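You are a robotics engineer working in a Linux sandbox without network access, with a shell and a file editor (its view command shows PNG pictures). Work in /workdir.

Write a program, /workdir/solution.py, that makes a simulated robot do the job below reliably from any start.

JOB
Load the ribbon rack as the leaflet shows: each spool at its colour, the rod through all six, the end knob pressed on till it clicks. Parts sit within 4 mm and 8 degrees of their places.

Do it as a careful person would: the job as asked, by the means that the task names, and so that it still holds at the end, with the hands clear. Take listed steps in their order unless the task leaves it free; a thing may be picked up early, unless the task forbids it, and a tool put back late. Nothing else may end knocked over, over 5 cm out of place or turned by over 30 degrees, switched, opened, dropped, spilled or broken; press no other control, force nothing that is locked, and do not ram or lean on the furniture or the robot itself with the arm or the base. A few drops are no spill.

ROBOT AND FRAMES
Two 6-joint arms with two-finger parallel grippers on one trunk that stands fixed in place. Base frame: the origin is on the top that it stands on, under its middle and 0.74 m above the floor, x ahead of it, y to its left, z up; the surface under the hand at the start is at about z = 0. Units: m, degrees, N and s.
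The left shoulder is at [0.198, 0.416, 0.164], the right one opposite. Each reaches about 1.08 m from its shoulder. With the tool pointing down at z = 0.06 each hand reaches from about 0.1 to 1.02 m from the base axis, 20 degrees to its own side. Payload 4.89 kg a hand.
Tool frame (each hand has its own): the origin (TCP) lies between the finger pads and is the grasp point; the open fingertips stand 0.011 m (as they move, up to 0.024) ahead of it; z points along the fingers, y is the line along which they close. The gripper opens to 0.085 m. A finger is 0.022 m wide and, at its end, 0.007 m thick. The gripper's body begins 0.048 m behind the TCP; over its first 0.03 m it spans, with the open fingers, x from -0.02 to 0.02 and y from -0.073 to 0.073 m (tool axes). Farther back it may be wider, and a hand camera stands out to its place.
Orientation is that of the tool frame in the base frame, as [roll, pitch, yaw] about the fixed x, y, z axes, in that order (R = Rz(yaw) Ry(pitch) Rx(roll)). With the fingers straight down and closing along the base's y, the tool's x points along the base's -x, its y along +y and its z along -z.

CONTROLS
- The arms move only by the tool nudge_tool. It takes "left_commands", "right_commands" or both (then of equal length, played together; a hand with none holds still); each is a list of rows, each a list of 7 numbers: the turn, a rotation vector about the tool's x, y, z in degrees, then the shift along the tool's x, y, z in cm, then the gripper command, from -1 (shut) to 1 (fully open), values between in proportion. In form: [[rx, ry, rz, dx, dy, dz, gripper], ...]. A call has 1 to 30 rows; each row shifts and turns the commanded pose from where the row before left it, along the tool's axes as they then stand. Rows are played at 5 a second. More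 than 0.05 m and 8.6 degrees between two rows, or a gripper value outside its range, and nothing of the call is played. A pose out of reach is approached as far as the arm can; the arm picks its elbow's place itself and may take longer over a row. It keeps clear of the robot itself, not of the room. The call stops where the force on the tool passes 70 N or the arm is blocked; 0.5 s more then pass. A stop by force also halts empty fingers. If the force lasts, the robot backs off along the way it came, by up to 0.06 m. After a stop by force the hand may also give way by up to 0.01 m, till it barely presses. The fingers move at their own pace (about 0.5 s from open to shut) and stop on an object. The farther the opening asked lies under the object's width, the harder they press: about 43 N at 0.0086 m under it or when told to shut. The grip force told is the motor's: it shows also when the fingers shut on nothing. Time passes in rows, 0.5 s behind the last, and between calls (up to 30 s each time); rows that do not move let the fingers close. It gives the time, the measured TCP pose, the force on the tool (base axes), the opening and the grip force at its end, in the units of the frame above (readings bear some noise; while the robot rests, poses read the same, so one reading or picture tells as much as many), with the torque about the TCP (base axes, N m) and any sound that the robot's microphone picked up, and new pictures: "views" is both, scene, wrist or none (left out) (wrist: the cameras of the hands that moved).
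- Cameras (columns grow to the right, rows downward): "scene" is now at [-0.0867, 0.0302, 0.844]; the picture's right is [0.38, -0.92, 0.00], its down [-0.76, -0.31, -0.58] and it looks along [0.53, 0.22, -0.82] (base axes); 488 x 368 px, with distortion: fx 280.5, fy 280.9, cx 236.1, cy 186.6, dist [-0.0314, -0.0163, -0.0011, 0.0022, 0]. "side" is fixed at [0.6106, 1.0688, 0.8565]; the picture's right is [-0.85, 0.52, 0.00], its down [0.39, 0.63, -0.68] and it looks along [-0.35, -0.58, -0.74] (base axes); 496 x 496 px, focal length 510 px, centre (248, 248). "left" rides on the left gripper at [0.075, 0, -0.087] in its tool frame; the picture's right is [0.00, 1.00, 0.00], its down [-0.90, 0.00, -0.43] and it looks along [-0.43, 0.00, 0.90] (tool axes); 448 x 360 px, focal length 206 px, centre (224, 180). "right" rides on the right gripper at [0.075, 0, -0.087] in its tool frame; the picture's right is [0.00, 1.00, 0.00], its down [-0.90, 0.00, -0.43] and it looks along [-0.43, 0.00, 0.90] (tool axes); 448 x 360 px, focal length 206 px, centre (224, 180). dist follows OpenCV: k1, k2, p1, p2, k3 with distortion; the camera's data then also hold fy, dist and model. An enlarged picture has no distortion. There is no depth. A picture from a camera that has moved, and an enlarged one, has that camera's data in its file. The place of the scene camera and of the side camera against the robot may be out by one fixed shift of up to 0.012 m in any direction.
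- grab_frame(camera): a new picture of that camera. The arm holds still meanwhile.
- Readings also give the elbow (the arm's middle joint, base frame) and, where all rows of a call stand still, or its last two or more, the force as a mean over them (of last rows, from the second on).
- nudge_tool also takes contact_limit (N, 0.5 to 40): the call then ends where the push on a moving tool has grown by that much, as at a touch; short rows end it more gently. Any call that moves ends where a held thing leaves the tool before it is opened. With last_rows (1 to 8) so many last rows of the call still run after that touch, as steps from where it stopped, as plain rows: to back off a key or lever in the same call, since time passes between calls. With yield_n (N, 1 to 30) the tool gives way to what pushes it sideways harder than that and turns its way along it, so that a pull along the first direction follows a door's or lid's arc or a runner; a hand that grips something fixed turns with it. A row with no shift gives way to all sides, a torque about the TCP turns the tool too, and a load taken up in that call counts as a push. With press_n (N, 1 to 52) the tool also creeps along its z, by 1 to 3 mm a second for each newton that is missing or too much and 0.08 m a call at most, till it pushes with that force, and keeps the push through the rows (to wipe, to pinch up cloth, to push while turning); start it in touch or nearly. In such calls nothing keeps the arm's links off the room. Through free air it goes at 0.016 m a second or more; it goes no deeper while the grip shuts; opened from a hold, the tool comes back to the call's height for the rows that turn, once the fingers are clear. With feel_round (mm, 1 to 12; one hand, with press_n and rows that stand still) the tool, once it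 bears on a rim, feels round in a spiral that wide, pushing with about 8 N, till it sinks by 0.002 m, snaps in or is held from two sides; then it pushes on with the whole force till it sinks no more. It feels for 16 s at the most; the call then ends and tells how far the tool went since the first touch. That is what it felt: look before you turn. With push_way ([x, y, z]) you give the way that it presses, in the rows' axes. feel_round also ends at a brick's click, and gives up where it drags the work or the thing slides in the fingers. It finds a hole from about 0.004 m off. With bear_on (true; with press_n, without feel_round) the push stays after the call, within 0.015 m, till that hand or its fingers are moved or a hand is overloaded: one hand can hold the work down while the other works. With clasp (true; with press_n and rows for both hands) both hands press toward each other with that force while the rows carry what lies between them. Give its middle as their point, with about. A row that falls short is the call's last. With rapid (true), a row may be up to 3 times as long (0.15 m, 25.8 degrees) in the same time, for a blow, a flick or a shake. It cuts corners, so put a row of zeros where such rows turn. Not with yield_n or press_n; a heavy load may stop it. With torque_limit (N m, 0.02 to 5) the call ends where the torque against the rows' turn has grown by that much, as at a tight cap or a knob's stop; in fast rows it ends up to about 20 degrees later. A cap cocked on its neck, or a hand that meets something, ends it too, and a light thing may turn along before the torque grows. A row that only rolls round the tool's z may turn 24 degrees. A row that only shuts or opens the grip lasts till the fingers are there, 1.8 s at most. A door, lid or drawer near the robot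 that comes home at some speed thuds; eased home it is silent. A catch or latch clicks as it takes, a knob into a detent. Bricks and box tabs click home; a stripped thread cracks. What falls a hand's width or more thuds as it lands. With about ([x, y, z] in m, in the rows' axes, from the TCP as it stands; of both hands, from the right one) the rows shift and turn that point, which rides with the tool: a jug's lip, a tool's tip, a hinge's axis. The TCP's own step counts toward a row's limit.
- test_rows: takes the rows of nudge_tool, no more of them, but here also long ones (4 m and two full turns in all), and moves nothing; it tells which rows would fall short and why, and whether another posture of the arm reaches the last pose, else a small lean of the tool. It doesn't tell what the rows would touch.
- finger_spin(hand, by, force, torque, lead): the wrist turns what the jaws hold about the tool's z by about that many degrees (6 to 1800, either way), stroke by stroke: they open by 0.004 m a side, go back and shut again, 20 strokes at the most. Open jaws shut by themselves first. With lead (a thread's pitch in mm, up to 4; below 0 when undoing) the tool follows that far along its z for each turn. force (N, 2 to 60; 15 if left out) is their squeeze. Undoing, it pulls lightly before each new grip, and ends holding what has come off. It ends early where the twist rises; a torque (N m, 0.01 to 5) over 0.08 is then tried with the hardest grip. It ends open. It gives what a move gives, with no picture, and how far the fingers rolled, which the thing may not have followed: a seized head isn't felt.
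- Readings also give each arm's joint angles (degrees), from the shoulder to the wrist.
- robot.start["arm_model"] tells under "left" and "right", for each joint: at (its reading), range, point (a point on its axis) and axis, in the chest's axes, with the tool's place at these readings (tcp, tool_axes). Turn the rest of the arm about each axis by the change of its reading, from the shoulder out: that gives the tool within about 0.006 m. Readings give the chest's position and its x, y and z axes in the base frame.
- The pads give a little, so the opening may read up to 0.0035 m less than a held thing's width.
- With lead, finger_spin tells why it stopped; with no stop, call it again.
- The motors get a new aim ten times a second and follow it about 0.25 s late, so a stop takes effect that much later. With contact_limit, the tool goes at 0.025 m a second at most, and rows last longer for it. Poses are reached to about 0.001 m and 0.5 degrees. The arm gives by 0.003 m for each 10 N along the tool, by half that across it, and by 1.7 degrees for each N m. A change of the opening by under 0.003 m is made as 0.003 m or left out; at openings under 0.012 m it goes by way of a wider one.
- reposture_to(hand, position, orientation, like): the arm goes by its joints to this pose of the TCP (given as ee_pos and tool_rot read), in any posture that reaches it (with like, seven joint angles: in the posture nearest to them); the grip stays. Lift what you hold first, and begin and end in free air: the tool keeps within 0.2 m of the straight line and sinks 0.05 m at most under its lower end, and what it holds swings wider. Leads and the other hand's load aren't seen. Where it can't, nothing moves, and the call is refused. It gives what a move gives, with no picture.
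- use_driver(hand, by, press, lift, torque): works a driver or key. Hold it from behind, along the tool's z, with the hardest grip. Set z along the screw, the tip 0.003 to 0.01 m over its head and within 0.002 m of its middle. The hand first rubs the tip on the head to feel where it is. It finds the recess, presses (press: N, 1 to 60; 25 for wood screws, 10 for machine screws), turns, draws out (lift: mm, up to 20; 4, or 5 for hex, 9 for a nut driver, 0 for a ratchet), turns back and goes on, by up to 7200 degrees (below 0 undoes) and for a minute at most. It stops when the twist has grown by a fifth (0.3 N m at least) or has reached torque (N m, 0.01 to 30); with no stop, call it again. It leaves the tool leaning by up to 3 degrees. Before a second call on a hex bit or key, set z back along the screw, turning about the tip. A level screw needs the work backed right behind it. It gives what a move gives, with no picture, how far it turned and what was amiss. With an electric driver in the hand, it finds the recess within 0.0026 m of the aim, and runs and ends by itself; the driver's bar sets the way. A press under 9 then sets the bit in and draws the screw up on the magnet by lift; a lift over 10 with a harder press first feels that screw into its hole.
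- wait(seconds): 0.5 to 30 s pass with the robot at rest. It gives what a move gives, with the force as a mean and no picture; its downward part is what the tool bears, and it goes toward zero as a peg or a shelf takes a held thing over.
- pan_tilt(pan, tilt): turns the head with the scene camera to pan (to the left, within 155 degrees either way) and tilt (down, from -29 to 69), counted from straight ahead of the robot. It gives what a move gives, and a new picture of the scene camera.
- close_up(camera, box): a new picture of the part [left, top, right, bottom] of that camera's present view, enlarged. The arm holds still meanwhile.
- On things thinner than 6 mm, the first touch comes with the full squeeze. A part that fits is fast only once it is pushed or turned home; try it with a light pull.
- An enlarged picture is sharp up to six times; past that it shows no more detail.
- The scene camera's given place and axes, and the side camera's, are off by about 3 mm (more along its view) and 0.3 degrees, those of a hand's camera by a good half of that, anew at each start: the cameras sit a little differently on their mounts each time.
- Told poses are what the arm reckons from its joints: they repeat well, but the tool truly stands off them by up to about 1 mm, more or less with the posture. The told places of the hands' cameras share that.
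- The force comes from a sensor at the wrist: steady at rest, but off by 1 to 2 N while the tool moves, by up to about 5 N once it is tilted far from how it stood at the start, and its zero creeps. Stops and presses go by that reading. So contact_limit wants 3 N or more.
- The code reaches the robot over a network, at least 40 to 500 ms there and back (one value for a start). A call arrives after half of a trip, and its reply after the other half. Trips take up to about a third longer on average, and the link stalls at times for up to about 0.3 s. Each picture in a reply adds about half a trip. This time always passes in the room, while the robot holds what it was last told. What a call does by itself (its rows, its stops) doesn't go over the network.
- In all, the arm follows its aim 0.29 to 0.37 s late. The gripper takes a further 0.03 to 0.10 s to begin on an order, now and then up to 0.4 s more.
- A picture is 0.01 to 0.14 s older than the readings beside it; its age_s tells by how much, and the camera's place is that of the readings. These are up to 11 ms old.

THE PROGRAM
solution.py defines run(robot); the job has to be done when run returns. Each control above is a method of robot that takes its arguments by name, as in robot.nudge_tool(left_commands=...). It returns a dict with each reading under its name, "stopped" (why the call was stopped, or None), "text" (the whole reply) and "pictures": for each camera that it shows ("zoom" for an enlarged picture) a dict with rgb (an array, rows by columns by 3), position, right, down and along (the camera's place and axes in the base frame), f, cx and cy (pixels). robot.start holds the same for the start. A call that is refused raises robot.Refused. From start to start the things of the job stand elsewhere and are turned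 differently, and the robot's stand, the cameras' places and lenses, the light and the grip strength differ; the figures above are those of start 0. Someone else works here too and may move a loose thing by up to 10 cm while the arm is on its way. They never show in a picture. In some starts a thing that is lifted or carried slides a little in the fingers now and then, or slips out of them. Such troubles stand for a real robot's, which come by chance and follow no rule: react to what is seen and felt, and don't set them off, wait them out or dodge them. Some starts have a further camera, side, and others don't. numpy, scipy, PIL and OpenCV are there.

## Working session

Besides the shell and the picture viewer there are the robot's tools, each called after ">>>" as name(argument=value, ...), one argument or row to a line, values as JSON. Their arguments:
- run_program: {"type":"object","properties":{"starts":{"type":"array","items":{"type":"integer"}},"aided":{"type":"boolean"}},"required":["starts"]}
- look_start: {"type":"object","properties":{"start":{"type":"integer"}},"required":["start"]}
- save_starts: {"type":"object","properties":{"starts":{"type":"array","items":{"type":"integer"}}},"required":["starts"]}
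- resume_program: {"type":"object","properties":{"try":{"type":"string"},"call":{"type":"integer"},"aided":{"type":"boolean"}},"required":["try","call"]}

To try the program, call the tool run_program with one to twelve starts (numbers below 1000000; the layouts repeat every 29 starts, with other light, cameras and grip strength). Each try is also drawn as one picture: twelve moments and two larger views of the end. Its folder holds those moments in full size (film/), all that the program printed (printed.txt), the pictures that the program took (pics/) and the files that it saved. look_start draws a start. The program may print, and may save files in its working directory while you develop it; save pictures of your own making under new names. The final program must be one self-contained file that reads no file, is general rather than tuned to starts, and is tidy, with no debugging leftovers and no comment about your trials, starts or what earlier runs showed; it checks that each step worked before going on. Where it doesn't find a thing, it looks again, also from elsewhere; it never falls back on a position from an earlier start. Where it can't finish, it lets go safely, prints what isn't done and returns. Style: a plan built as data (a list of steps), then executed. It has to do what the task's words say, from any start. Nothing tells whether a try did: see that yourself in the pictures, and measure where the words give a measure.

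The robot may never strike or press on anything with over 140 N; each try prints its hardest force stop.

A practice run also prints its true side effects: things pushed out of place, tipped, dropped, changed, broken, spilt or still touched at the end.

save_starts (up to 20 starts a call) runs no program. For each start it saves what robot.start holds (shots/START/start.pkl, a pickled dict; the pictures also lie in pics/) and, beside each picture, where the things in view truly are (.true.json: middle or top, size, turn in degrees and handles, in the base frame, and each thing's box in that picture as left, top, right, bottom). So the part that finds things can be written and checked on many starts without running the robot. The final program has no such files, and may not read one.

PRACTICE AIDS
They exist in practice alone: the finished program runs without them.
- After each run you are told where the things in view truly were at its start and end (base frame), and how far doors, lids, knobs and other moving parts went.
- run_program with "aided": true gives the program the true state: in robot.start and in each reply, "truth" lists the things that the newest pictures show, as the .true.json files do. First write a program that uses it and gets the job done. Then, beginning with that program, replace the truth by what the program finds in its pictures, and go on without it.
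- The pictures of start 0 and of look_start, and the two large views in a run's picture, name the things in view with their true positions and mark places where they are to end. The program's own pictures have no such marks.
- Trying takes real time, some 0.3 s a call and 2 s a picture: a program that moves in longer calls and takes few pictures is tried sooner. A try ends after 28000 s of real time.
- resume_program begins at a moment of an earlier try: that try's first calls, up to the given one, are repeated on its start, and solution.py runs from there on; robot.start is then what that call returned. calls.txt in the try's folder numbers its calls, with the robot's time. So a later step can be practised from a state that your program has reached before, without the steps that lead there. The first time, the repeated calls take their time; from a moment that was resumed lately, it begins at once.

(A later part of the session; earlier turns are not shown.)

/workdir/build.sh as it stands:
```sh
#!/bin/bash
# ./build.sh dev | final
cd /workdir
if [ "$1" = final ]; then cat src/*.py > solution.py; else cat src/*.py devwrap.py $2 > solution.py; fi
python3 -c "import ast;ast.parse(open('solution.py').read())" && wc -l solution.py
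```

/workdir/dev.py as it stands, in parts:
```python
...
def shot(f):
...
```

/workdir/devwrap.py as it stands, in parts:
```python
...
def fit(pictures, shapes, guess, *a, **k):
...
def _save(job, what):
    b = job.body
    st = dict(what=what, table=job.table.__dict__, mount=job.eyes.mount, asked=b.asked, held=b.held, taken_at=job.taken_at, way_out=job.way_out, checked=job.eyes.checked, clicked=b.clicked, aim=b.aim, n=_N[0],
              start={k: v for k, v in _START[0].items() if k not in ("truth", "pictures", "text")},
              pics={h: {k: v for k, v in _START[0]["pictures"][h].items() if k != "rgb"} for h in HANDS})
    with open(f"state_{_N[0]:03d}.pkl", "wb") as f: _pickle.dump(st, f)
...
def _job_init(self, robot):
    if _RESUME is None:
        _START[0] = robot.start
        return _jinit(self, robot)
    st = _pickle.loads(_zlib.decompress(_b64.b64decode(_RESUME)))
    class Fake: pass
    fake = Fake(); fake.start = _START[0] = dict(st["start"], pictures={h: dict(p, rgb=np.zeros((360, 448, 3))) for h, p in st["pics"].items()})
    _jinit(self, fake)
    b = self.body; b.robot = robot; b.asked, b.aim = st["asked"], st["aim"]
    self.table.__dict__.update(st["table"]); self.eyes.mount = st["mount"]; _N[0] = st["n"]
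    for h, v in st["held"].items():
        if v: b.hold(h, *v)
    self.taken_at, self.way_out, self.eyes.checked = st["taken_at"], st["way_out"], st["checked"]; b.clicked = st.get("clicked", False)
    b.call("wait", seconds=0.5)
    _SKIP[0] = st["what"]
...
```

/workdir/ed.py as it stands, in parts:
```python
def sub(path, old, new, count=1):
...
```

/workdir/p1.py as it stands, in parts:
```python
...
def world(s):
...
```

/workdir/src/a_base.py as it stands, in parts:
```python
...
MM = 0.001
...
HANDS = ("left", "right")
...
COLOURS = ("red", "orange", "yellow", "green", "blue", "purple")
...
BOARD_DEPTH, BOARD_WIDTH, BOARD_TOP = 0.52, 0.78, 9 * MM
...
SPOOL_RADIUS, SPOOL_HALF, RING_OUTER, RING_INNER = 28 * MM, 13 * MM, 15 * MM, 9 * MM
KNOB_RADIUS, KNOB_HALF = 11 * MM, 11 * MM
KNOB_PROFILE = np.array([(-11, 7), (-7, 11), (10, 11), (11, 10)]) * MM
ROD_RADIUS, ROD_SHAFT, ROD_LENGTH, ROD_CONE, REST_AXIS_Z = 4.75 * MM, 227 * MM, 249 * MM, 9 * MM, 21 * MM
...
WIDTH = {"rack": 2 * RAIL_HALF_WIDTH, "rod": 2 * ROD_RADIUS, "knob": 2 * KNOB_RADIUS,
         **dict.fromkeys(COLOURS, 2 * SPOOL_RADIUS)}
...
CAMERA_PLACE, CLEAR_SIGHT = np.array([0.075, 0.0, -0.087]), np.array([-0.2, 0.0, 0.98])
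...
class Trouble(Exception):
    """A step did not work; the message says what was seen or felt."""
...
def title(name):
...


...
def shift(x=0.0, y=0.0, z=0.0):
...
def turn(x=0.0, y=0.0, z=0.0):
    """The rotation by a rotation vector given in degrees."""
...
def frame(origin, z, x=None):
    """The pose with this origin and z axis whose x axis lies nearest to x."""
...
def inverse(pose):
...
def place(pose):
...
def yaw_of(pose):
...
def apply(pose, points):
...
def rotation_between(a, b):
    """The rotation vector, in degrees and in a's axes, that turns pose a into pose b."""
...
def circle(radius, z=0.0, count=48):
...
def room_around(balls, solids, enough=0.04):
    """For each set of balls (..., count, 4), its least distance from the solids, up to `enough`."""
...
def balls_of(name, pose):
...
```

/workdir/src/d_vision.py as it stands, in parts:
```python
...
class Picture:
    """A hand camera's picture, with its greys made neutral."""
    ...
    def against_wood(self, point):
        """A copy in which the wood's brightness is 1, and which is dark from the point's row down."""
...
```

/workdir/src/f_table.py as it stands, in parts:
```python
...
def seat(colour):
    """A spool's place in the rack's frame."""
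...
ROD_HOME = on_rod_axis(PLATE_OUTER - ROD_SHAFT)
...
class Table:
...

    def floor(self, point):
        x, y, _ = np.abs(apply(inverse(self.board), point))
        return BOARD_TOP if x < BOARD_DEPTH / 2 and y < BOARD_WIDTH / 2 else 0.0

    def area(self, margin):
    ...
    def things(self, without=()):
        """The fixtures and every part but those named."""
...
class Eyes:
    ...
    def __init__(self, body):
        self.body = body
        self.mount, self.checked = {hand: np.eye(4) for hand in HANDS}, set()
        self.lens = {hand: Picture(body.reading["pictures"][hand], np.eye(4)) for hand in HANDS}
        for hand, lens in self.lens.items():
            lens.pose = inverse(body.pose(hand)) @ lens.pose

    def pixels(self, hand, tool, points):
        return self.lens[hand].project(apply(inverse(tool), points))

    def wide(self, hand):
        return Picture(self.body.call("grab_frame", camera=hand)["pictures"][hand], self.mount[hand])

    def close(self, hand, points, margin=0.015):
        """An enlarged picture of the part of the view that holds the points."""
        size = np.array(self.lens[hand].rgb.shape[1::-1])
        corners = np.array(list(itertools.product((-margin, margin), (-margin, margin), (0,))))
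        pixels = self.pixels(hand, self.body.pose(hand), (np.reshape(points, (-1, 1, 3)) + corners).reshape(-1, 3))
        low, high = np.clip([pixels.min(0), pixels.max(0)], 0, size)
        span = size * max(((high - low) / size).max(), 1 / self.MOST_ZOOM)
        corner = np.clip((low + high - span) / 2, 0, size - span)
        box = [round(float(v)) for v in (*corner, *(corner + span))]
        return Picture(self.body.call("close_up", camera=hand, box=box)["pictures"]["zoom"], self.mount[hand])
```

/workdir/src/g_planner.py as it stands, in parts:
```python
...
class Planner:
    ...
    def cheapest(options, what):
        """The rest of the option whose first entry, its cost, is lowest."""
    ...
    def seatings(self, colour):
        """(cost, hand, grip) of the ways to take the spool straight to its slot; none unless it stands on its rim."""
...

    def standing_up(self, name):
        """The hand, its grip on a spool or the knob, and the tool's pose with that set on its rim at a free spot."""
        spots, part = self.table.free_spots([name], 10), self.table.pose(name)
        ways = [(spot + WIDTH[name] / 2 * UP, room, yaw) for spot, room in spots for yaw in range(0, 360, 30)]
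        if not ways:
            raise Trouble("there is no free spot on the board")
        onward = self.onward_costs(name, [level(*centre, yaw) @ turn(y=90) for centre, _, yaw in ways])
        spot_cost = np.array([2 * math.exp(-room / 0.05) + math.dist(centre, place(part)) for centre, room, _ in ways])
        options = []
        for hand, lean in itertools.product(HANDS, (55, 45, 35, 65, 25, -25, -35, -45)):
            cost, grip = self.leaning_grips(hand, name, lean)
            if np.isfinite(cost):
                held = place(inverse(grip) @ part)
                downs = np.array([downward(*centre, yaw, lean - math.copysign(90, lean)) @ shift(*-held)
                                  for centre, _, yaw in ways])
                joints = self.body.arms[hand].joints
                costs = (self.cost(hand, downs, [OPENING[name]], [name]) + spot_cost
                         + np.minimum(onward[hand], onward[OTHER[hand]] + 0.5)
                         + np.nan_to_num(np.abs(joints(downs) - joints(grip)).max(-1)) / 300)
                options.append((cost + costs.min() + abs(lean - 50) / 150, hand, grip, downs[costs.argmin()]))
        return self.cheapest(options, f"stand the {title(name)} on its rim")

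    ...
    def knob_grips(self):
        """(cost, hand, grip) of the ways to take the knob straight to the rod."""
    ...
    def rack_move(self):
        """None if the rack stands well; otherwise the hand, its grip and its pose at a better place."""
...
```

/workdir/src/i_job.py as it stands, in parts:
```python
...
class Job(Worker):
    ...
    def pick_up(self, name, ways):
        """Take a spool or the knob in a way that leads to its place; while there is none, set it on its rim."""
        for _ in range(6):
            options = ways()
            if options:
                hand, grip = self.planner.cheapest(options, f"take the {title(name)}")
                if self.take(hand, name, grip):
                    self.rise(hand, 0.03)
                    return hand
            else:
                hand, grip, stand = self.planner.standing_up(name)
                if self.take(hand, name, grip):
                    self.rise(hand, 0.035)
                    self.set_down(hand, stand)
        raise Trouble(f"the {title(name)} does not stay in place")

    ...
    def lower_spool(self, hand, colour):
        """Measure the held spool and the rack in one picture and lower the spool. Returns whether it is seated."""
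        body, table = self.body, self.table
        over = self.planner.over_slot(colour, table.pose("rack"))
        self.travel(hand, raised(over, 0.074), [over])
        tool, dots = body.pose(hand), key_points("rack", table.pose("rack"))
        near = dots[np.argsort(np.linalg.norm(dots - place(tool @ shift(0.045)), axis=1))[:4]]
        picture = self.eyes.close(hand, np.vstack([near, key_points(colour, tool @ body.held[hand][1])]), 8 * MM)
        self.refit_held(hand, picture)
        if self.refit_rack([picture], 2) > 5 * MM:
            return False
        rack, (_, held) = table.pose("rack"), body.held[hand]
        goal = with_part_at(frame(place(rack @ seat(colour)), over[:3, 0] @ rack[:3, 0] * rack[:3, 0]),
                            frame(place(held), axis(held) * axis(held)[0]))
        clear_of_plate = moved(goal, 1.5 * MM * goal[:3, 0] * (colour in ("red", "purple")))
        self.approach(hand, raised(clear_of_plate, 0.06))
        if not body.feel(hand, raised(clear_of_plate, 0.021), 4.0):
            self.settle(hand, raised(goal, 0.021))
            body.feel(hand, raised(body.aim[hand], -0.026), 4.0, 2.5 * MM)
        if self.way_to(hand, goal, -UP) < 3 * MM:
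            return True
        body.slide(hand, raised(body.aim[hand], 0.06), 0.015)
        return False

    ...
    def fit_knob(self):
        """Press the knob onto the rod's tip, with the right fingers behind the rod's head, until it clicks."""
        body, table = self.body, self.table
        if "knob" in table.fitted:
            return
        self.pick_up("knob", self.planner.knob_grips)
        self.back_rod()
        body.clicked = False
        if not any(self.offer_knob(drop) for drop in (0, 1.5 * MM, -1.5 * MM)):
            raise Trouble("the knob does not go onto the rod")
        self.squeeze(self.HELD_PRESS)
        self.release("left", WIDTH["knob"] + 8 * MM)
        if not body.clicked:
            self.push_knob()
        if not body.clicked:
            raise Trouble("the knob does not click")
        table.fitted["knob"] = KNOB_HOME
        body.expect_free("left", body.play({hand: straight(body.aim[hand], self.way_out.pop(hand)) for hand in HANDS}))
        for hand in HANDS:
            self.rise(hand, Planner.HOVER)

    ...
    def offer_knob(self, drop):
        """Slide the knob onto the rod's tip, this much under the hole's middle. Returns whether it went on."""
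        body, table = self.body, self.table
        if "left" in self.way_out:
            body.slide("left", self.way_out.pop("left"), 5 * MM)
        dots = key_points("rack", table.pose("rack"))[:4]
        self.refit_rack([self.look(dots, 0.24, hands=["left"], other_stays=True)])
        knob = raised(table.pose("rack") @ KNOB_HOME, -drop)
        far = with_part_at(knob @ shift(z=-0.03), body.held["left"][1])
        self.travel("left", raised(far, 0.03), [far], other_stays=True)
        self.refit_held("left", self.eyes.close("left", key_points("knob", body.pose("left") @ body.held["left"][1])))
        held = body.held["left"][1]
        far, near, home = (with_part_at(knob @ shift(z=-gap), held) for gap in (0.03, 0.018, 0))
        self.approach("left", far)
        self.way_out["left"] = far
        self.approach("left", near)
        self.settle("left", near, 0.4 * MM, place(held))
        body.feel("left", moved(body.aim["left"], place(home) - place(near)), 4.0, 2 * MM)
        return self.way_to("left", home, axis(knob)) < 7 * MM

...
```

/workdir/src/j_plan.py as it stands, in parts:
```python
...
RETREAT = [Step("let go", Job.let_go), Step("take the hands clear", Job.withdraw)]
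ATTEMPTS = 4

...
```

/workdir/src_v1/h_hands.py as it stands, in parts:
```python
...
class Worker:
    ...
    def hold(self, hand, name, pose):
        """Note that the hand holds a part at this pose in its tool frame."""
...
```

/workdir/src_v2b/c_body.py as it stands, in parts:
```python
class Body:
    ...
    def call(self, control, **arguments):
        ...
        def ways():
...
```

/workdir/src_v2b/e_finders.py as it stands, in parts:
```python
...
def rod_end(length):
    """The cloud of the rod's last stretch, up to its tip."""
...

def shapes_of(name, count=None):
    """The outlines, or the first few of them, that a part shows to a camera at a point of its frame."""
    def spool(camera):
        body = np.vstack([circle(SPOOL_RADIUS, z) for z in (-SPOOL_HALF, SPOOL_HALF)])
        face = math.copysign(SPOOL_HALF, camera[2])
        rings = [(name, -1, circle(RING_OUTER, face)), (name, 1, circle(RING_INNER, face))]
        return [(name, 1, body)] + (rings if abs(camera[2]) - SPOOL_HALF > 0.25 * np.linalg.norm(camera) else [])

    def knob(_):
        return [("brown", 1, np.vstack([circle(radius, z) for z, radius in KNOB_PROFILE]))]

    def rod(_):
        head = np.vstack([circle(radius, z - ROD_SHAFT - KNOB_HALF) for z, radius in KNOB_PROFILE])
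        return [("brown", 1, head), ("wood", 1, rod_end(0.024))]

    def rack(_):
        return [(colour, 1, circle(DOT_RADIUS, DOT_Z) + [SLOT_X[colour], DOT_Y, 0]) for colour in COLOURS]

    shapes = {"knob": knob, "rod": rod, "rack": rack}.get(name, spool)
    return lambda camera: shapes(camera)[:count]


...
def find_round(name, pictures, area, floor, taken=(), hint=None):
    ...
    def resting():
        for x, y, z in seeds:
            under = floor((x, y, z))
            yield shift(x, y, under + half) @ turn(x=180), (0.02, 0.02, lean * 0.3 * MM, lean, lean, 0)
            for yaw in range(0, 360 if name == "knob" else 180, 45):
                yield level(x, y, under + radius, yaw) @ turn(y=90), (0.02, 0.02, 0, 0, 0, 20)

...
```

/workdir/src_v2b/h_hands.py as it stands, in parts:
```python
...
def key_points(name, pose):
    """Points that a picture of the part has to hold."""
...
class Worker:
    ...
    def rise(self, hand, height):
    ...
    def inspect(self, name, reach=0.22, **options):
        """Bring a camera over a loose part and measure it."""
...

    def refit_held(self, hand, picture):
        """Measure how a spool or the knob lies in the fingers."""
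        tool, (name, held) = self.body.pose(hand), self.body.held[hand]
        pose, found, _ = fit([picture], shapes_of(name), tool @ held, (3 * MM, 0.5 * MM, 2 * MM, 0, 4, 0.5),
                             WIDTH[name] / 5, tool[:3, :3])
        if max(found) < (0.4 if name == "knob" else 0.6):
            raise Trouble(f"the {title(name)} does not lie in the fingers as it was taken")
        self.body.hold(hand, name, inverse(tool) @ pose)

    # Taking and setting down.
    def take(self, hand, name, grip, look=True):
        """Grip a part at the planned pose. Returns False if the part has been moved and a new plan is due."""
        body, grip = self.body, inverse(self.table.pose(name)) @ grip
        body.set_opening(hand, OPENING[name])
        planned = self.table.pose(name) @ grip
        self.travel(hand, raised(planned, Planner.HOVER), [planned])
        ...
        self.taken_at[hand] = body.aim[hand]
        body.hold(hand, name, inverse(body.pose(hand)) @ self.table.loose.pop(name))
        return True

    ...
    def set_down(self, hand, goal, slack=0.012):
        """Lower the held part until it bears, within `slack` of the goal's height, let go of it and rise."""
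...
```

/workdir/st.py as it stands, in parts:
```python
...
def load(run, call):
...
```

>>> run_program(
  starts=[89,91,99],
  aided=true,
)

```text
start 89: the program ran to its end; ended at 106 s after 54 calls; force stops 0; side effects: none; picture: runs/024_start89/film.png
truly, at the start (base frame, m): ribbon rack middle [0.375, 0.44, 0.04], turned -86.0 degrees; red ribbon spool middle [0.254, 0.014, 0.022], turned 169.0 degrees; orange ribbon spool middle [0.38, 0.615, 0.022], turned -75.0 degrees; yellow ribbon spool middle [0.215, 0.13, 0.022], turned -79.0 degrees; green ribbon spool middle [0.244, 0.711, 0.022], turned -90.0 degrees; blue ribbon spool middle [0.392, 0.701, 0.022], turned -105.0 degrees; purple ribbon spool middle [0.217, 0.599, 0.022], turned 103.0 degrees; spool rod middle [0.452, 0.154, 0.03], turned 180.0 degrees; rod end knob middle [0.464, 0.654, 0.02], turned 41.0 degrees; storage label middle [0.267, 0.825, 0.075], turned -90.0 degrees; label feeder middle [0.293, 0.825, 0.038], turned -90.0 degrees; washing soda box middle [0.317, 0.965, 0.018], turned 3.0 degrees; liner box middle [0.317, 1.05, 0.02], turned -2.0 degrees; rod rest middle [0.451, 0.156, 0.02], turned -90.0 degrees; carton leaflet middle [0.516, 1.14, 0.133], turned -90.0 degrees; polishing cloth middle [0.285, -0.185, 0.019], its own corners [[0.326, -0.287, 0.002], [0.292, -0.167, 0.001], [0.291, -0.086, 0.001], [0.172, -0.256, 0.001]], 35% lying open
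truly, at the end (base frame, m): ribbon rack middle [0.375, 0.44, 0.04], turned -86.0 degrees; red ribbon spool middle [0.254, 0.014, 0.022], turned 169.0 degrees; orange ribbon spool middle [0.38, 0.615, 0.022], turned -75.0 degrees; yellow ribbon spool middle [0.215, 0.13, 0.022], turned -79.0 degrees; green ribbon spool middle [0.244, 0.711, 0.022], turned -90.0 degrees; blue ribbon spool middle [0.392, 0.701, 0.022], turned -105.0 degrees; purple ribbon spool middle [0.217, 0.599, 0.022], turned 103.0 degrees; spool rod middle [0.452, 0.154, 0.03], turned 180.0 degrees; rod end knob middle [0.464, 0.654, 0.02], turned 41.0 degrees; storage label middle [0.267, 0.825, 0.075], turned -90.0 degrees; polishing cloth middle [0.285, -0.185, 0.019], its own corners [[0.326, -0.287, 0.002], [0.292, -0.167, 0.001], [0.291, -0.086, 0.001], [0.172, -0.256, 0.001]], 35% lying open; label feeder middle [0.293, 0.825, 0.038], turned -90.0 degrees; grey work board middle [0.468, 0.356, 0.005], turned -90.0 degrees; ribbon rack leaflet middle [0.627, 0.355, 0.142], turned -90.0 degrees
Not done: the red spool is not in its slot; the orange spool is not in its slot; the yellow spool is not in its slot; the green spool is not in its slot; the blue spool is not in its slot; the purple spool is not in its slot; the rod is not through; the knob has not clicked onto the rod.

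start 91: the program ran to its end; ended at 115 s after 56 calls; force stops 0; side effects: none; picture: runs/024_start91/film.png
truly, at the start (base frame, m): ribbon rack middle [0.347, 0.374, 0.04], turned -25.0 degrees; red ribbon spool middle [0.311, -0.047, 0.022], turned 4.0 degrees; orange ribbon spool middle [0.375, 0.552, 0.022], turned -4.0 degrees; yellow ribbon spool middle [0.218, 0.068, 0.022], turned 83.0 degrees; green ribbon spool middle [0.251, 0.704, 0.022], turned 150.0 degrees; blue ribbon spool middle [0.416, 0.693, 0.022], turned 150.0 degrees; purple ribbon spool middle [0.264, 0.557, 0.022], turned -113.0 degrees; spool rod middle [0.458, 0.138, 0.03], turned 180.0 degrees; rod end knob middle [0.47, 0.54, 0.02], turned -159.0 degrees; storage label middle [0.267, 0.825, 0.075], turned -90.0 degrees; label feeder middle [0.293, 0.825, 0.038], turned -90.0 degrees; washing soda box middle [0.317, 0.965, 0.018], turned 3.0 degrees; liner box middle [0.317, 1.05, 0.02], turned -2.0 degrees; rod rest middle [0.457, 0.14, 0.02], turned -90.0 degrees; polishing cloth middle [0.285, -0.185, 0.019], its own corners [[0.326, -0.287, 0.002], [0.292, -0.167, 0.001], [0.291, -0.086, 0.001], [0.172, -0.256, 0.001]], 35% lying open; carton leaflet middle [0.516, 1.14, 0.133], turned -90.0 degrees
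truly, at the end (base frame, m): ribbon rack middle [0.347, 0.374, 0.04], turned -25.0 degrees; red ribbon spool middle [0.311, -0.047, 0.022], turned 4.0 degrees; orange ribbon spool middle [0.375, 0.552, 0.022], turned -4.0 degrees; yellow ribbon spool middle [0.218, 0.068, 0.022], turned 83.0 degrees; green ribbon spool middle [0.251, 0.704, 0.022], turned 150.0 degrees; blue ribbon spool middle [0.416, 0.693, 0.022], turned 150.0 degrees; purple ribbon spool middle [0.264, 0.557, 0.022], turned -113.0 degrees; spool rod middle [0.458, 0.138, 0.03], turned 180.0 degrees; rod end knob middle [0.47, 0.54, 0.02], turned -159.0 degrees; polishing cloth middle [0.285, -0.185, 0.019], its own corners [[0.326, -0.287, 0.002], [0.292, -0.167, 0.001], [0.291, -0.086, 0.001], [0.172, -0.256, 0.001]], 35% lying open; storage label middle [0.267, 0.825, 0.075], turned -90.0 degrees; grey work board middle [0.472, 0.34, 0.005], turned -90.0 degrees; label feeder middle [0.293, 0.825, 0.038], turned -90.0 degrees; ribbon rack leaflet middle [0.631, 0.34, 0.142], turned -90.0 degrees
Not done: the red spool is not in its slot; the orange spool is not in its slot; the yellow spool is not in its slot; the green spool is not in its slot; the blue spool is not in its slot; the purple spool is not in its slot; the rod is not through; the knob has not clicked onto the rod.

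start 99: the program ran to its end; ended at 113 s after 56 calls; force stops 0; side effects: none; picture: runs/024_start99/film.png
truly, at the start (base frame, m): ribbon rack middle [0.346, 0.36, 0.04], turned -90.0 degrees; red ribbon spool middle [0.313, -0.033, 0.022], turned -104.0 degrees; orange ribbon spool middle [0.39, 0.612, 0.022], turned -176.0 degrees; yellow ribbon spool middle [0.247, 0.1, 0.022], turned -155.0 degrees; green ribbon spool middle [0.3, 0.702, 0.022], turned -175.0 degrees; blue ribbon spool middle [0.398, 0.729, 0.022], turned -87.0 degrees; purple ribbon spool middle [0.278, 0.604, 0.022], turned -116.0 degrees; spool rod middle [0.458, 0.138, 0.03], turned 180.0 degrees; rod end knob middle [0.481, 0.529, 0.02], turned 43.0 degrees; storage label middle [0.267, 0.825, 0.075], turned -90.0 degrees; rod rest middle [0.457, 0.14, 0.02], turned -90.0 degrees; label feeder middle [0.293, 0.825, 0.038], turned -90.0 degrees; washing soda box middle [0.317, 0.965, 0.018], turned 3.0 degrees; liner box middle [0.317, 1.05, 0.02], turned -2.0 degrees; polishing cloth middle [0.285, -0.185, 0.019], its own corners [[0.326, -0.287, 0.002], [0.292, -0.167, 0.001], [0.291, -0.086, 0.001], [0.172, -0.256, 0.001]], 35% lying open; grey work board middle [0.472, 0.34, 0.005], turned -90.0 degrees
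truly, at the end (base frame, m): ribbon rack middle [0.346, 0.36, 0.04], turned -90.0 degrees; red ribbon spool middle [0.313, -0.033, 0.022], turned -104.0 degrees; orange ribbon spool middle [0.39, 0.612, 0.022], turned -176.0 degrees; yellow ribbon spool middle [0.247, 0.1, 0.022], turned -155.0 degrees; green ribbon spool middle [0.3, 0.702, 0.022], turned -175.0 degrees; blue ribbon spool middle [0.398, 0.729, 0.022], turned -87.0 degrees; purple ribbon spool middle [0.278, 0.604, 0.022], turned -116.0 degrees; spool rod middle [0.458, 0.138, 0.03], turned 180.0 degrees; rod end knob middle [0.481, 0.529, 0.02], turned 43.0 degrees; storage label middle [0.267, 0.825, 0.075], turned -90.0 degrees; polishing cloth middle [0.285, -0.185, 0.019], its own corners [[0.326, -0.287, 0.002], [0.292, -0.167, 0.001], [0.291, -0.086, 0.001], [0.172, -0.256, 0.001]], 35% lying open; grey work board middle [0.472, 0.34, 0.005], turned -90.0 degrees; label feeder middle [0.293, 0.825, 0.038], turned -90.0 degrees; ribbon rack leaflet middle [0.631, 0.34, 0.142], turned -90.0 degrees
Not done: the red spool is not in its slot; the orange spool is not in its slot; the yellow spool is not in its slot; the green spool is not in its slot; the blue spool is not in its slot; the purple spool is not in its slot; the rod is not through; the knob has not clicked onto the rod.
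```

```bash
cd /workdir && cat > t7.py <<'E'
from st import *
for run in sorted(glob.glob('runs/024_*')):
    rec = pickle.load(open(run + '/cam.pkl', 'rb'))
    for h in HANDS:
        R = [r[1:] for r in rec if r[0] == h]
        nominal = frame(CAMERA_PLACE, [-0.43, 0, 0.90], [0, 1, 0])
        print(run, h)
        rows = []
        for before, cam, after in R:
            d = rotation_between(after @ nominal, cam)
            rows.append((cam[:3, :3], d))
            print("  yaw %4.0f" % yaw_of(after), "settle", np.round((place(after) - place(before)) / MM, 1), np.round(rotation_between(before, after), 2), " e", np.round((place(cam) - apply(after, CAMERA_PLACE)) / MM, 1), "rot cam", np.round(d, 2), "base", np.round(cam[:3, :3] @ d, 2))
        A = np.vstack([np.hstack([np.eye(3), r.T]) for r, _ in rows]); b = np.concatenate([d for _, d in rows])
        x = np.linalg.lstsq(A, b, rcond=None)[0]; print("  cam", np.round(x[:3], 2), "base", np.round(x[3:], 2), "rms", np.round((A @ x - b).std(), 3))
E
python3 t7.py | cut -c1-170; grep -h mount runs/024*/log.txt | cut -c1-220
```

```text
runs/024_start89 left
  yaw  180 settle [0.  0.3 0. ] [0.1 0.  0. ]  e [-1.2 -0.8  0.2] rot cam [ 0.02 -0.03 -0.04] base [-0.05  0.02  0.02]
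  yaw  180 settle [0.1 0.4 0. ] [0.1 0.  0. ]  e [-1.4 -0.6  0. ] rot cam [ 0.03 -0.03 -0.04] base [-0.05  0.03  0.02]
  yaw  180 settle [ 0.  -0.2  0.1] [-0.1  0.1 -0. ]  e [-1.2 -0.5  0. ] rot cam [ 0.01 -0.05 -0.05] base [-0.06  0.01  0.02]
  yaw  140 settle [-0.1  0.2  0.2] [ 0.  -0.  -0.1]  e [-0.9 -0.4 -0.2] rot cam [ 0.02 -0.05  0.  ] base [-0.02  0.04 -0.02]
  yaw   45 settle [0.1 0.  0.1] [-0.  -0.  -0.1]  e [-1.3 -1.   0.3] rot cam [ 0.04  0.02 -0.02] base [ 0.03 -0.03  0.03]
  yaw  135 settle [0. 0. 0.] [ 0.   0.1 -0. ]  e [-1.4 -0.7  0. ] rot cam [ 0.02 -0.03 -0.11] base [-0.04  0.06  0.09]
  yaw -135 settle [0. 0. 0.] [-0.   0.   0.1]  e [-1.  -1.2  0.1] rot cam [ 0.07  0.03 -0.05] base [-0.05  0.06  0.06]
  yaw  -45 settle [ 0.  -0.1  0. ] [0. 0. 0.]  e [-0.7 -0.6  0.1] rot cam [ 0.04  0.07 -0.06] base [-0.06 -0.01  0.08]
  yaw -160 settle [ 0.1 -0.1  0.2] [-0.1 -0.1 -0.1]  e [-1.  -0.4 -0.3] rot cam [ 0.06 -0.05 -0.03] base [-0.07  0.04  0.01]
  yaw -180 settle [ 0.3  0.2 -0.3] [0.1 0.1 0. ]  e [-1.1 -0.8  0. ] rot cam [ 0.07 -0.05 -0.04] base [-0.06  0.07  0.02]
  yaw -180 settle [ 0.  -0.2  0.1] [-0.2  0.   0. ]  e [-1.4 -0.6  0.1] rot cam [ 0.07 -0.05 -0.06] base [-0.07  0.07  0.03]
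  cam [ 0.04 -0.54  1.1 ] base [-0.04  0.01  1.26] rms 0.024
runs/024_start89 right
  yaw  180 settle [-0.1  0.   0. ] [0.2 0.1 0. ]  e [-0.9 -0.8  0.9] rot cam [ 0.03  0.05 -0.05] base [0.02 0.03 0.07]
  yaw  120 settle [-0.1  0.  -0.1] [ 0.  -0.1  0. ]  e [-0.2 -0.8  0.8] rot cam [ 0.07 -0.06 -0.05] base [0.03 0.09 0.04]
  yaw   90 settle [-0.2 -0.5  0.2] [ 0.06 -0.2   0.09]  e [-0.5 -1.   0.7] rot cam [ 0.04 -0.    0.07] base [ 0.04  0.   -0.07]
  yaw  135 settle [ 0.4  0.  -0.1] [0. 0. 0.]  e [-0.2 -0.9  0.6] rot cam [ 0.03 -0.01 -0.07] base [0.02 0.03 0.07]
  yaw  -90 settle [0. 0. 0.] [-0.06  0.    0.09]  e [-0.6 -0.9  0.4] rot cam [ 0.04  0.03 -0.05] base [-0.04 -0.02  0.06]
  yaw  -60 settle [-0.1  0.   0. ] [0.  0.1 0. ]  e [-0.3 -0.8  0.8] rot cam [ 0.03  0.08 -0.03] base [-0.04  0.01  0.08]
  cam [ 0.04 -0.01  0.02] base [0.   0.01 0.06] rms 0.033
runs/024_start91 left
  yaw  180 settle [0.1 0.  0. ] [ 0.1 -0.   0. ]  e [ 1.1 -0.8  0.2] rot cam [ 0.04 -0.05 -0.07] base [-0.08  0.04  0.04]
  yaw -180 settle [0.3 0.2 0.2] [ 0.3 -0.   0. ]  e [ 0.7 -1.3 -0.5] rot cam [-0.    0.03 -0.02] base [0.02 0.   0.03]
  yaw -180 settle [ 0.   0.1 -0.1] [-0.1 -0.  -0. ]  e [ 1.2 -0.7 -0.3] rot cam [ 0.06 -0.11 -0.08] base [-0.14  0.06  0.02]
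  yaw -180 settle [0.2 0.2 0.2] [0. 0. 0.]  e [ 0.7 -0.9 -0.3] rot cam [-0.01 -0.1  -0.06] base [-0.12 -0.01  0.02]
  yaw   45 settle [0.1 0.  0. ] [0. 0. 0.]  e [ 1.2 -0.6  0. ] rot cam [-0.    0.09  0.03] base [-0.07 -0.07  0.01]
  yaw  135 settle [0.  0.  0.1] [-0.   0.   0.1]  e [ 1.1 -0.9  0. ] rot cam [-0.04 -0.02 -0.14] base [-0.08  0.02  0.12]
  yaw -135 settle [ 0.  -0.1  0. ] [0. 0. 0.]  e [ 1.  -1.  -0.2] rot cam [ 0.08 -0.07 -0.06] base [-0.12 -0.    0.02]
  yaw  -45 settle [0.1 0.  0. ] [-0.   0.   0.1]  e [ 1.1 -0.8  0.2] rot cam [ 0.08  0.07 -0.05] base [-0.08 -0.03  0.07]
  yaw -120 settle [0.  0.1 0.2] [ 0.1 -0.1 -0.1]  e [ 1.1 -0.8 -0.5] rot cam [ 0.12 -0.04 -0.02] base [-0.12  0.02  0.  ]
  yaw  180 settle [0.  0.2 0. ] [ 0.1 -0.  -0. ]  e [ 0.9 -1.3  0.1] rot cam [ 0.03 -0.05 -0.05] base [-0.07  0.03  0.03]
  yaw  180 settle [ 0.   0.  -0.1] [ 0.2 -0.1 -0. ]  e [ 0.8 -1.  -0.2] rot cam [ 0.03 -0.04 -0.05] base [-0.06  0.03  0.03]
  cam [ 0.04 -0.73  1.54] base [-0.08 -0.01  1.74] rms 0.031
runs/024_start91 right
  yaw -180 settle [0.2 0.  0.1] [ 0.1 -0.  -0. ]  e [ 0.7 -0.1  0.6] rot cam [ 0.03 -0.04 -0.05] base [-0.06  0.03  0.02]
  yaw -100 settle [ 0.2 -0.3  0.1] [-0.1 -0.   0. ]  e [ 0.9 -0.2  0.6] rot cam [ 0.1  -0.06 -0.08] base [-0.11 -0.08  0.01]
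  yaw   30 settle [ 0.3 -0.1  0.2] [0.1 0.  0. ]  e [ 1.  -0.   0.7] rot cam [ 0.04  0.11 -0.02] base [-0.07 -0.09  0.02]
  yaw  135 settle [-0.2  0.1  0.1] [-0.  -0.1  0. ]  e [ 1.2 -0.4  0.7] rot cam [ 0.03 -0.07  0.01] base [-0.03  0.07 -0.01]
  yaw -135 settle [-0.1  0.1 -0.1] [-0.06 -0.    0.09]  e [ 0.8 -0.3  0.4] rot cam [ 0.1  -0.05 -0.13] base [-0.16 -0.02  0.04]
  yaw  -45 settle [ 0.1  0.  -0.1] [ 0.04 -0.    0.09]  e [ 1.  -0.2  0.5] rot cam [ 0.08  0.09 -0.03] base [-0.08 -0.03  0.09]
  cam [ 0.05  0.02 -0.07] base [-0.07 -0.01 -0.04] rms 0.031
runs/024_start99 left
  yaw -180 settle [0.2 0.2 0. ] [0.1 0.1 0. ]  e [-0.7  0.7 -0. ] rot cam [0.05 0.05 0.11] base [ 0.09  0.05 -0.07]
  yaw -180 settle [0.3 0.4 0.1] [ 0.2  0.  -0. ]  e [-0.4  0.8 -0.4] rot cam [0.09 0.07 0.13] base [ 0.12  0.09 -0.09]
  yaw -180 settle [ 0.  -0.1  0. ] [-0.1  0.  -0. ]  e [-0.4  1.2 -0.1] rot cam [ 0.1  -0.03  0.09] base [ 0.01  0.1  -0.09]
  yaw  140 settle [-0.1  0.4 -0.1] [ 0.1 -0.1 -0.1]  e [-0.3  0.9 -0.1] rot cam [0.12 0.01 0.12] base [ 0.13  0.05 -0.11]
  yaw   45 settle [ 0.1 -0.1  0. ] [ 0.   0.  -0.1]  e [-0.1  1.  -0.1] rot cam [ 0.04 -0.09  0.06] base [ 0.06  0.01 -0.09]
  yaw  135 settle [-0.1  0.   0. ] [0.  0.  0.1]  e [-0.4  1.2 -0.1] rot cam [ 0.1  -0.01  0.01] base [ 0.07  0.07 -0.01]
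  yaw -135 settle [0. 0. 0.] [0.  0.  0.1]  e [0.  1.1 0.3] rot cam [0.06 0.06 0.01] base [0.   0.09 0.02]
  yaw  -45 settle [0. 0. 0.] [-0.  -0.1  0.2]  e [-0.2  1.3 -0. ] rot cam [ 0.04 -0.02 -0.03] base [-0.01 -0.05  0.02]
  yaw -180 settle [ 0.  -0.2  0.2] [-0.1 -0.1 -0.1]  e [-0.3  1.3 -0.2] rot cam [ 0.17 -0.04  0.12] base [ 0.02  0.17 -0.13]
  yaw -180 settle [-0.1  0.2 -0.1] [ 0.2  0.  -0. ]  e [-0.2  0.9  0.2] rot cam [0.1  0.05 0.07] base [ 0.07  0.1  -0.04]
  yaw  180 settle [ 0.  -0.1 -0.1] [-0.1  0.   0.5]  e [-0.3  0.3  0.4] rot cam [ 0.14  0.21 -0.4 ] base [0.02 0.14 0.45]
  cam [ 0.07  1.94 -4.06] base [ 0.04  0.03 -4.51] rms 0.093
runs/024_start99 right
  yaw -180 settle [0.2 0.  0. ] [ 0.1 -0.  -0. ]  e [-0.9  0.6  0.5] rot cam [0.07 0.01 0.08] base [ 0.04  0.07 -0.07]
  yaw -100 settle [ 0.  -0.1 -0.1] [ 0.03 -0.1   0.09]  e [-0.4  0.4  0.8] rot cam [0.03 0.05 0.06] base [-0.01  0.08 -0.01]
  yaw   30 settle [ 0.1  0.  -0.1] [ 0.17  0.   -0.36]  e [-0.7  0.3  0.6] rot cam [ 0.02 -0.07  0.53] base [ 0.07  0.01 -0.53]
  yaw  135 settle [0. 0. 0.] [ 0.04 -0.   -0.09]  e [-0.4  0.5  0.2] rot cam [ 0.08 -0.01  0.08] base [ 0.05  0.07 -0.08]
  yaw -135 settle [-0.1  0.  -0.1] [-0.06  0.    0.09]  e [-0.8  0.4  0.5] rot cam [ 0.07 -0.04  0.04] base [-0.05  0.05 -0.06]
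  yaw  -45 settle [0. 0. 0.] [0.04 0.   0.09]  e [-0.3  0.1  0.4] rot cam [-0.05  0.    0.04] base [ 0.01  0.06 -0.03]
  cam [ 0.03  0.05 -0.  ] base [ 0.02  0.05 -0.16] rms 0.102
    fit [379.7, 439.1, 9.0] z[0.0, 0.0, 1.0] yaw -85.6 moved [0.6, -0.3, -0.0] found 1.0 mount [0.31, 0.51, -0.46] [-0.02, 0.02, 0.01]
    fit [380.1, 439.3, 9.2] z[0.0, 0.0, 1.0] yaw -85.7 moved [1.2, 1.2, 0.2] found 0.98 mount [1.11, -0.63, -0.83] [-0.07, 0.1, 0.01]
    fit [350.2, 377.6, 8.8] z[0.0, 0.0, 1.0] yaw -24.6 moved [-0.3, -0.4, -0.2] found 1.0 mount [-0.58, 1.01, -3.52] [0.03, -0.01, -0.0]
    fit [349.8, 378.6, 9.6] z[0.0, 0.0, 1.0] yaw -24.5 moved [-1.7, -2.8, 0.6] found 1.0 mount [0.85, -1.41, -1.83] [0.09, -0.01, 0.04]
    fit [351.7, 361.4, 9.0] z[0.0, 0.0, 1.0] yaw -90.1 moved [0.2, 1.5, 0.0] found 1.0 mount [1.3, -0.75, -0.21] [0.04, -0.02, -0.02]
    fit [352.1, 360.4, 10.2] z[0.0, 0.0, 1.0] yaw -90.1 moved [2.0, -3.1, 1.2] found 1.0 mount [-2.27, 0.34, -6.54] [-0.12, -0.02, -0.01]
```

```bash
cd /workdir && rm -rf src_v3 && cp -r src src_v3 && cat > e1.py <<'E'
from ed import sub
# camera shift
sub("src/f_table.py", '''        self.mount, self.checked = {hand: np.eye(4) for hand in HANDS}, set()
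        self.lens = {hand: Picture(body.reading["pictures"][hand], np.eye(4)) for hand in HANDS}
        for hand, lens in self.lens.items():
            lens.pose = inverse(body.pose(hand)) @ lens.pose
''', '''        self.mount, self.checked = {hand: np.eye(4) for hand in HANDS}, set()
        self.offsets = {hand: [] for hand in HANDS}
        self.lens = {hand: self.develop(hand, body.reading["pictures"][hand]) for hand in HANDS}
        for hand, lens in self.lens.items():
            lens.pose = inverse(body.pose(hand)) @ lens.pose

    def develop(self, hand, shot):
        """The picture, without the steady offset between the camera's told place and its place on the tool."""
        self.offsets[hand].append(shot["position"] - apply(self.body.pose(hand), CAMERA_PLACE))
        return Picture({**shot, "position": shot["position"] - np.median(self.offsets[hand], 0)}, self.mount[hand])
''')
sub("src/f_table.py", '''Picture(self.body.call("grab_frame", camera=hand)["pictures"][hand], self.mount[hand])''', '''self.develop(hand, self.body.call("grab_frame", camera=hand)["pictures"][hand])''')
sub("src/f_table.py", '''Picture(self.body.call("close_up", camera=hand, box=box)["pictures"]["zoom"], self.mount[hand])''', '''self.develop(hand, self.body.call("close_up", camera=hand, box=box)["pictures"]["zoom"])''')
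# floor
sub("src/f_table.py", '''    def floor(self, point):
        x, y, _ = np.abs(apply(inverse(self.board), point))
        return BOARD_TOP if x < BOARD_DEPTH / 2 and y < BOARD_WIDTH / 2 else 0.0
''', '''    def floor(self, point, radius):
        """The height under the middle of a round part, which may lean from the board's edge down to the table."""
        x, y, _ = np.abs(apply(inverse(self.board), point))
        outside = max(0.0, x - BOARD_DEPTH / 2, y - BOARD_WIDTH / 2)
        return BOARD_TOP * radius / (radius + outside) if outside < radius else 0.0
''')
sub("src/e_finders.py", "under = floor((x, y, z))", "under = floor((x, y, z), radius)")
# held parts
sub("src/h_hands.py", '''    def refit_held(self, hand, picture):
        """Measure how a spool or the knob lies in the fingers."""
        tool, (name, held) = self.body.pose(hand), self.body.held[hand]
        pose, found, _ = fit([picture], shapes_of(name), tool @ held, (3 * MM, 0.5 * MM, 2 * MM, 0, 4, 0.5),
                             WIDTH[name] / 5, tool[:3, :3])
        if max(found) < (0.4 if name == "knob" else 0.6):
            raise Trouble(f"the {title(name)} does not lie in the fingers as it was taken")
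        self.body.hold(hand, name, inverse(tool) @ pose)
''', '''    def refit_spool(self, hand, picture):
        """Measure how the held spool lies in the fingers."""
        tool, (colour, held) = self.body.pose(hand), self.body.held[hand]
        pose, found, _ = fit([picture], shapes_of(colour), tool @ held, (3 * MM, 0.5 * MM, 2 * MM, 0, 4, 0.5),
                             0.011, tool[:3, :3])
        if max(found) < 0.6:
            raise Trouble(f"the {title(colour)} does not lie in the fingers as it was taken")
        self.body.hold(hand, colour, inverse(tool) @ pose)

    def refit_knob(self, hand):
        """Measure how far the held knob has slid, by its dark upper edge in front of the rack's wood."""
        tool, (_, held) = self.body.pose(hand), self.body.held[hand]
        knob = tool @ held
        picture = self.eyes.close(hand, key_points("knob", knob)).against_wood(place(knob))
        sight = frame(place(knob), place(knob) - place(picture.pose), tool[:3, 0])
        pose, found, _ = fit([picture], lambda _: [("dark", 1, knob_cloud())], knob, (3 * MM, 0, 0, 0, 0, 0),
                             4 * MM, sight[:3, :3])
        if found[0] > 0.2:
            self.body.hold(hand, "knob", inverse(tool) @ pose)
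''')
sub("src/e_finders.py", '''def shapes_of(name, count=None):''', '''def knob_cloud(z=0.0):
    """The cloud of the knob, or of the rod's head, with its middle at z."""
    return np.vstack([circle(radius, z + level_z) for level_z, radius in KNOB_PROFILE])


def shapes_of(name, count=None):''')
sub("src/e_finders.py", "z + level_z) for level_z, radius", "z + height) for height, radius")
sub("src/e_finders.py", '''[("brown", 1, np.vstack([circle(radius, z) for z, radius in KNOB_PROFILE]))]''', '''[("brown", 1, knob_cloud())]''')
sub("src/e_finders.py", '''        head = np.vstack([circle(radius, z - ROD_SHAFT - KNOB_HALF) for z, radius in KNOB_PROFILE])
        return [("brown", 1, head), ("wood", 1, rod_end(0.024))]''', '''        return [("brown", 1, knob_cloud(-ROD_SHAFT - KNOB_HALF)), ("wood", 1, rod_end(0.024))]''')
sub("src/i_job.py", "self.refit_held(hand, picture)", "self.refit_spool(hand, picture)")
sub("src/i_job.py", '''self.refit_held("left", self.eyes.close("left", key_points("knob", body.pose("left") @ body.held["left"][1])))''', '''self.refit_knob("left")''')
sub("src/h_hands.py", '''        body.hold(hand, name, inverse(body.pose(hand)) @ self.table.loose.pop(name))
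''', '''        held = inverse(body.pose(hand)) @ self.table.loose.pop(name)
        body.hold(hand, name, shift(y=-held[1, 3]) @ held)
''')
# pick up
sub("src/i_job.py", '''        for _ in range(6):
            options = ways()
            if options:
                hand, grip = self.planner.cheapest(options, f"take the {title(name)}")
                if self.take(hand, name, grip):
                    self.rise(hand, 0.03)
                    return hand
            else:
                hand, grip, stand = self.planner.standing_up(name)
                if self.take(hand, name, grip):
                    self.rise(hand, 0.035)
                    self.set_down(hand, stand)
        raise''', '''        for _ in range(6):
            try:
                hand, grip, stand = self.planner.taking(name, ways())
            except NoRoom:
                self.inspect(name)
                hand, grip, stand = self.planner.taking(name, ways())
            if self.take(hand, name, grip):
                self.rise(hand, 0.035)
                if stand is None:
                    return hand
                self.set_down(hand, stand)
        raise''')
sub("src/g_planner.py", '''    def standing_up(self, name):''', '''    def taking(self, name, direct):
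        """The hand and grip of the cheapest direct way; where there is none, those of standing the part up."""
        return (*self.cheapest(direct, f"take the {title(name)}"), None) if direct else self.standing_up(name)

    def standing_up(self, name):''')
sub("src/i_job.py", '''        self.pick_up("knob", self.planner.knob_grips)
''', '''        self.inspect("knob")
        self.pick_up("knob", self.planner.knob_grips)
''')
sub("src/j_plan.py", "ATTEMPTS = 4", "ATTEMPTS = 8")
sub("devwrap.py", "clicked=b.clicked, aim", "clicked=b.clicked, offsets=job.eyes.offsets, aim")
sub("devwrap.py", '''b.clicked = st.get("clicked", False)''', '''b.clicked = st.get("clicked", False); self.eyes.offsets = st.get("offsets", self.eyes.offsets)''')
E
python3 e1.py && cat p1.py | head -60
```

```text
"""offline planner check on the true layouts"""
from dev import *
import sys,time
for f in ('a_base','b_arm','c_body','d_vision','e_finders','f_table','g_planner'): exec(open(f'src/{f}.py').read())
class R: pass
def world(s):
    T=truth(s); r=R(); r.start=pickle.load(open(f'shots/{s}/start.pkl','rb'))
    b=Body(r); t=Table(); t.surveyed=True
    rest=T.get('rod rest') or T.get('spool rod')
    if rest is None or 'ribbon rack' not in T: return None
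    yaw=T['rod rest']['yaw']+90 if 'rod rest' in T else 0
    t.board=level(*rest['centre'][:2],0,yaw)@shift(0.015,0.2); t.leaflet=t.board@shift(0.0625)
    rk=T['ribbon rack']; t.loose['rack']=level(*rk['centre'][:2],0.009,rk['yaw'])@shift(y=0.0055)
    t.loose['rest']=level(*rest['centre'][:2],0.009,yaw)
    t.loose['rod']=t.loose['rest']@shift(0,0.1225,0.021)@turn(x=-90)
    if 'rod end knob' in T: t.loose['knob']=shift(*T['rod end knob']['centre'])@turn(x=180)
    for c in COLOURS:
        k=T.get(c+' ribbon spool')
        if k is None: continue
        loc=apply(inverse(t.board),k['centre'])
        out=np.array([-1,0,0.]) if loc[0]+0.26<0.39-abs(loc[1]) else np.array([0,np.sign(loc[1]),0.])
        a=np.radians(k['tilt']); t.loose[c]=frame(k['centre'],-(UP*np.cos(a)+out*np.sin(a)))
    return b,t,Planner(b,t)
if __name__=='__main__':
  for s in (map(int,sys.argv[1:]) if sys.argv[1:] else range(29)):
    w=world(s)
    if w is None: print(s,'incomplete'); continue
    b,t,p=w; t0=time.time(); line=f'{s} yb={t.board[1,3]:.2f} '
    orig=Planner.cheapest; last=[0]
    def ch(o,what):
        r=orig(o,what); last[0]=min(x[0] for x in o); return r
    p.cheapest=ch
    try:
        m=p.rack_move()
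        if m:
            h,g,goal=m; y0=yaw_of(t.loose['rack']); t.loose['rack']=goal@inverse(g)@t.loose['rack']
            line+=f"rack {h[0]} {y0:.0f}->{yaw_of(t.loose['rack']):.0f} {np.round(place(inverse(t.board)@t.loose['rack'])[:2],2)} c{last[0]:.1f} |"
        else: line+=f"rack stays {yaw_of(t.loose['rack']):.0f} c{p.rack_cost([t.loose['rack']])[0]:.1f} |"
    except Trouble as e: line+=str(e)
    for c in COLOURS:
        if c not in t.loose: line+=f' {c}?'; continue
        try:
            h,g,d=p.standing_up(c); lean=np.degrees(np.arcsin(-(inverse(g)@t.loose[c])[0,2]))
            line+=f' {c[0]}:{h[0]}{lean:.0f} c{last[0]:.1f}'
            t.loose[c]=d@inverse(g)@t.loose[c]; h,g=p.cheapest(p.seatings(c),'seat'); line+=h[0]
        except Trouble as e: line+=f' [{e}]'
        del t.loose[c]; t.fitted[c]=seat(c)
    if 'knob' in t.loose: line+=' knob '+str([round(float(o[0]),1) for o in p.knob_grips()])
    print(line,f'{time.time()-t0:.0f}s',flush=True)
```

```bash
cd /workdir && cat > p2.py <<'E'
"""offline: a spool or the knob moved by up to 10 cm; is there still a way?"""
from p1 import *
import multiprocessing as mp
def one(s):
    w = world(s)
    if w is None: return []
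    b, t, p = w
    if len(t.loose) < 10: return []
    m = p.rack_move()
    if m:
        h, g, goal = m; t.loose['rack'] = goal @ inverse(g) @ t.loose['rack']
    rng = np.random.default_rng(s); out = []
    loose0 = dict(t.loose)
    for trial in range(14):
        t.loose = dict(loose0); t.fitted = {}
        k = trial % 7; name = (*COLOURS, 'knob')[k]
        for c in COLOURS[:k]: del t.loose[c]; t.fitted[c] = seat(c)
        if name == 'knob': del t.loose['rod']; t.fitted['rod'] = ROD_HOME
        for _ in range(200):
            a, r = rng.uniform(0, 2 * np.pi), rng.uniform(0.03, 0.1)
            x, y, _ = place(loose0[name]) + r * np.array([np.cos(a), np.sin(a), 0])
            half = KNOB_HALF if name == 'knob' else SPOOL_HALF
            pose = shift(x, y, BOARD_TOP + half) @ turn(x=180)
            loc = np.abs(apply(inverse(t.board), (x, y, 0)))
            gap = room_around(balls_of(name, pose), t.things([name]))
            if gap > 0.003 and loc[0] < 0.26 and loc[1] < 0.39: break
        else: continue
        t.loose[name] = pose
        try: p.taking(name, p.knob_grips() if name == 'knob' else p.seatings(name)); ok = True
        except Trouble as e: ok = False
        out.append((s, name, ok, round(float(gap), 3), np.round(apply(inverse(t.board), (x, y, 0))[:2], 2).tolist()))
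    return out
with mp.Pool(4) as pool: res = sum(pool.map(one, range(29)), [])
print(len(res), sum(not r[2] for r in res))
for r in res:
    if not r[2]: print(r)
E
nproc; OMP_NUM_THREADS=1 OPENBLAS_NUM_THREADS=1 timeout 550 python3 p2.py
```

```text
2
406 1
(0, 'knob', False, 0.006, [0.09, 0.24])
```

```bash
cd /workdir && ./build.sh dev
```

```text
2053 solution.py
```

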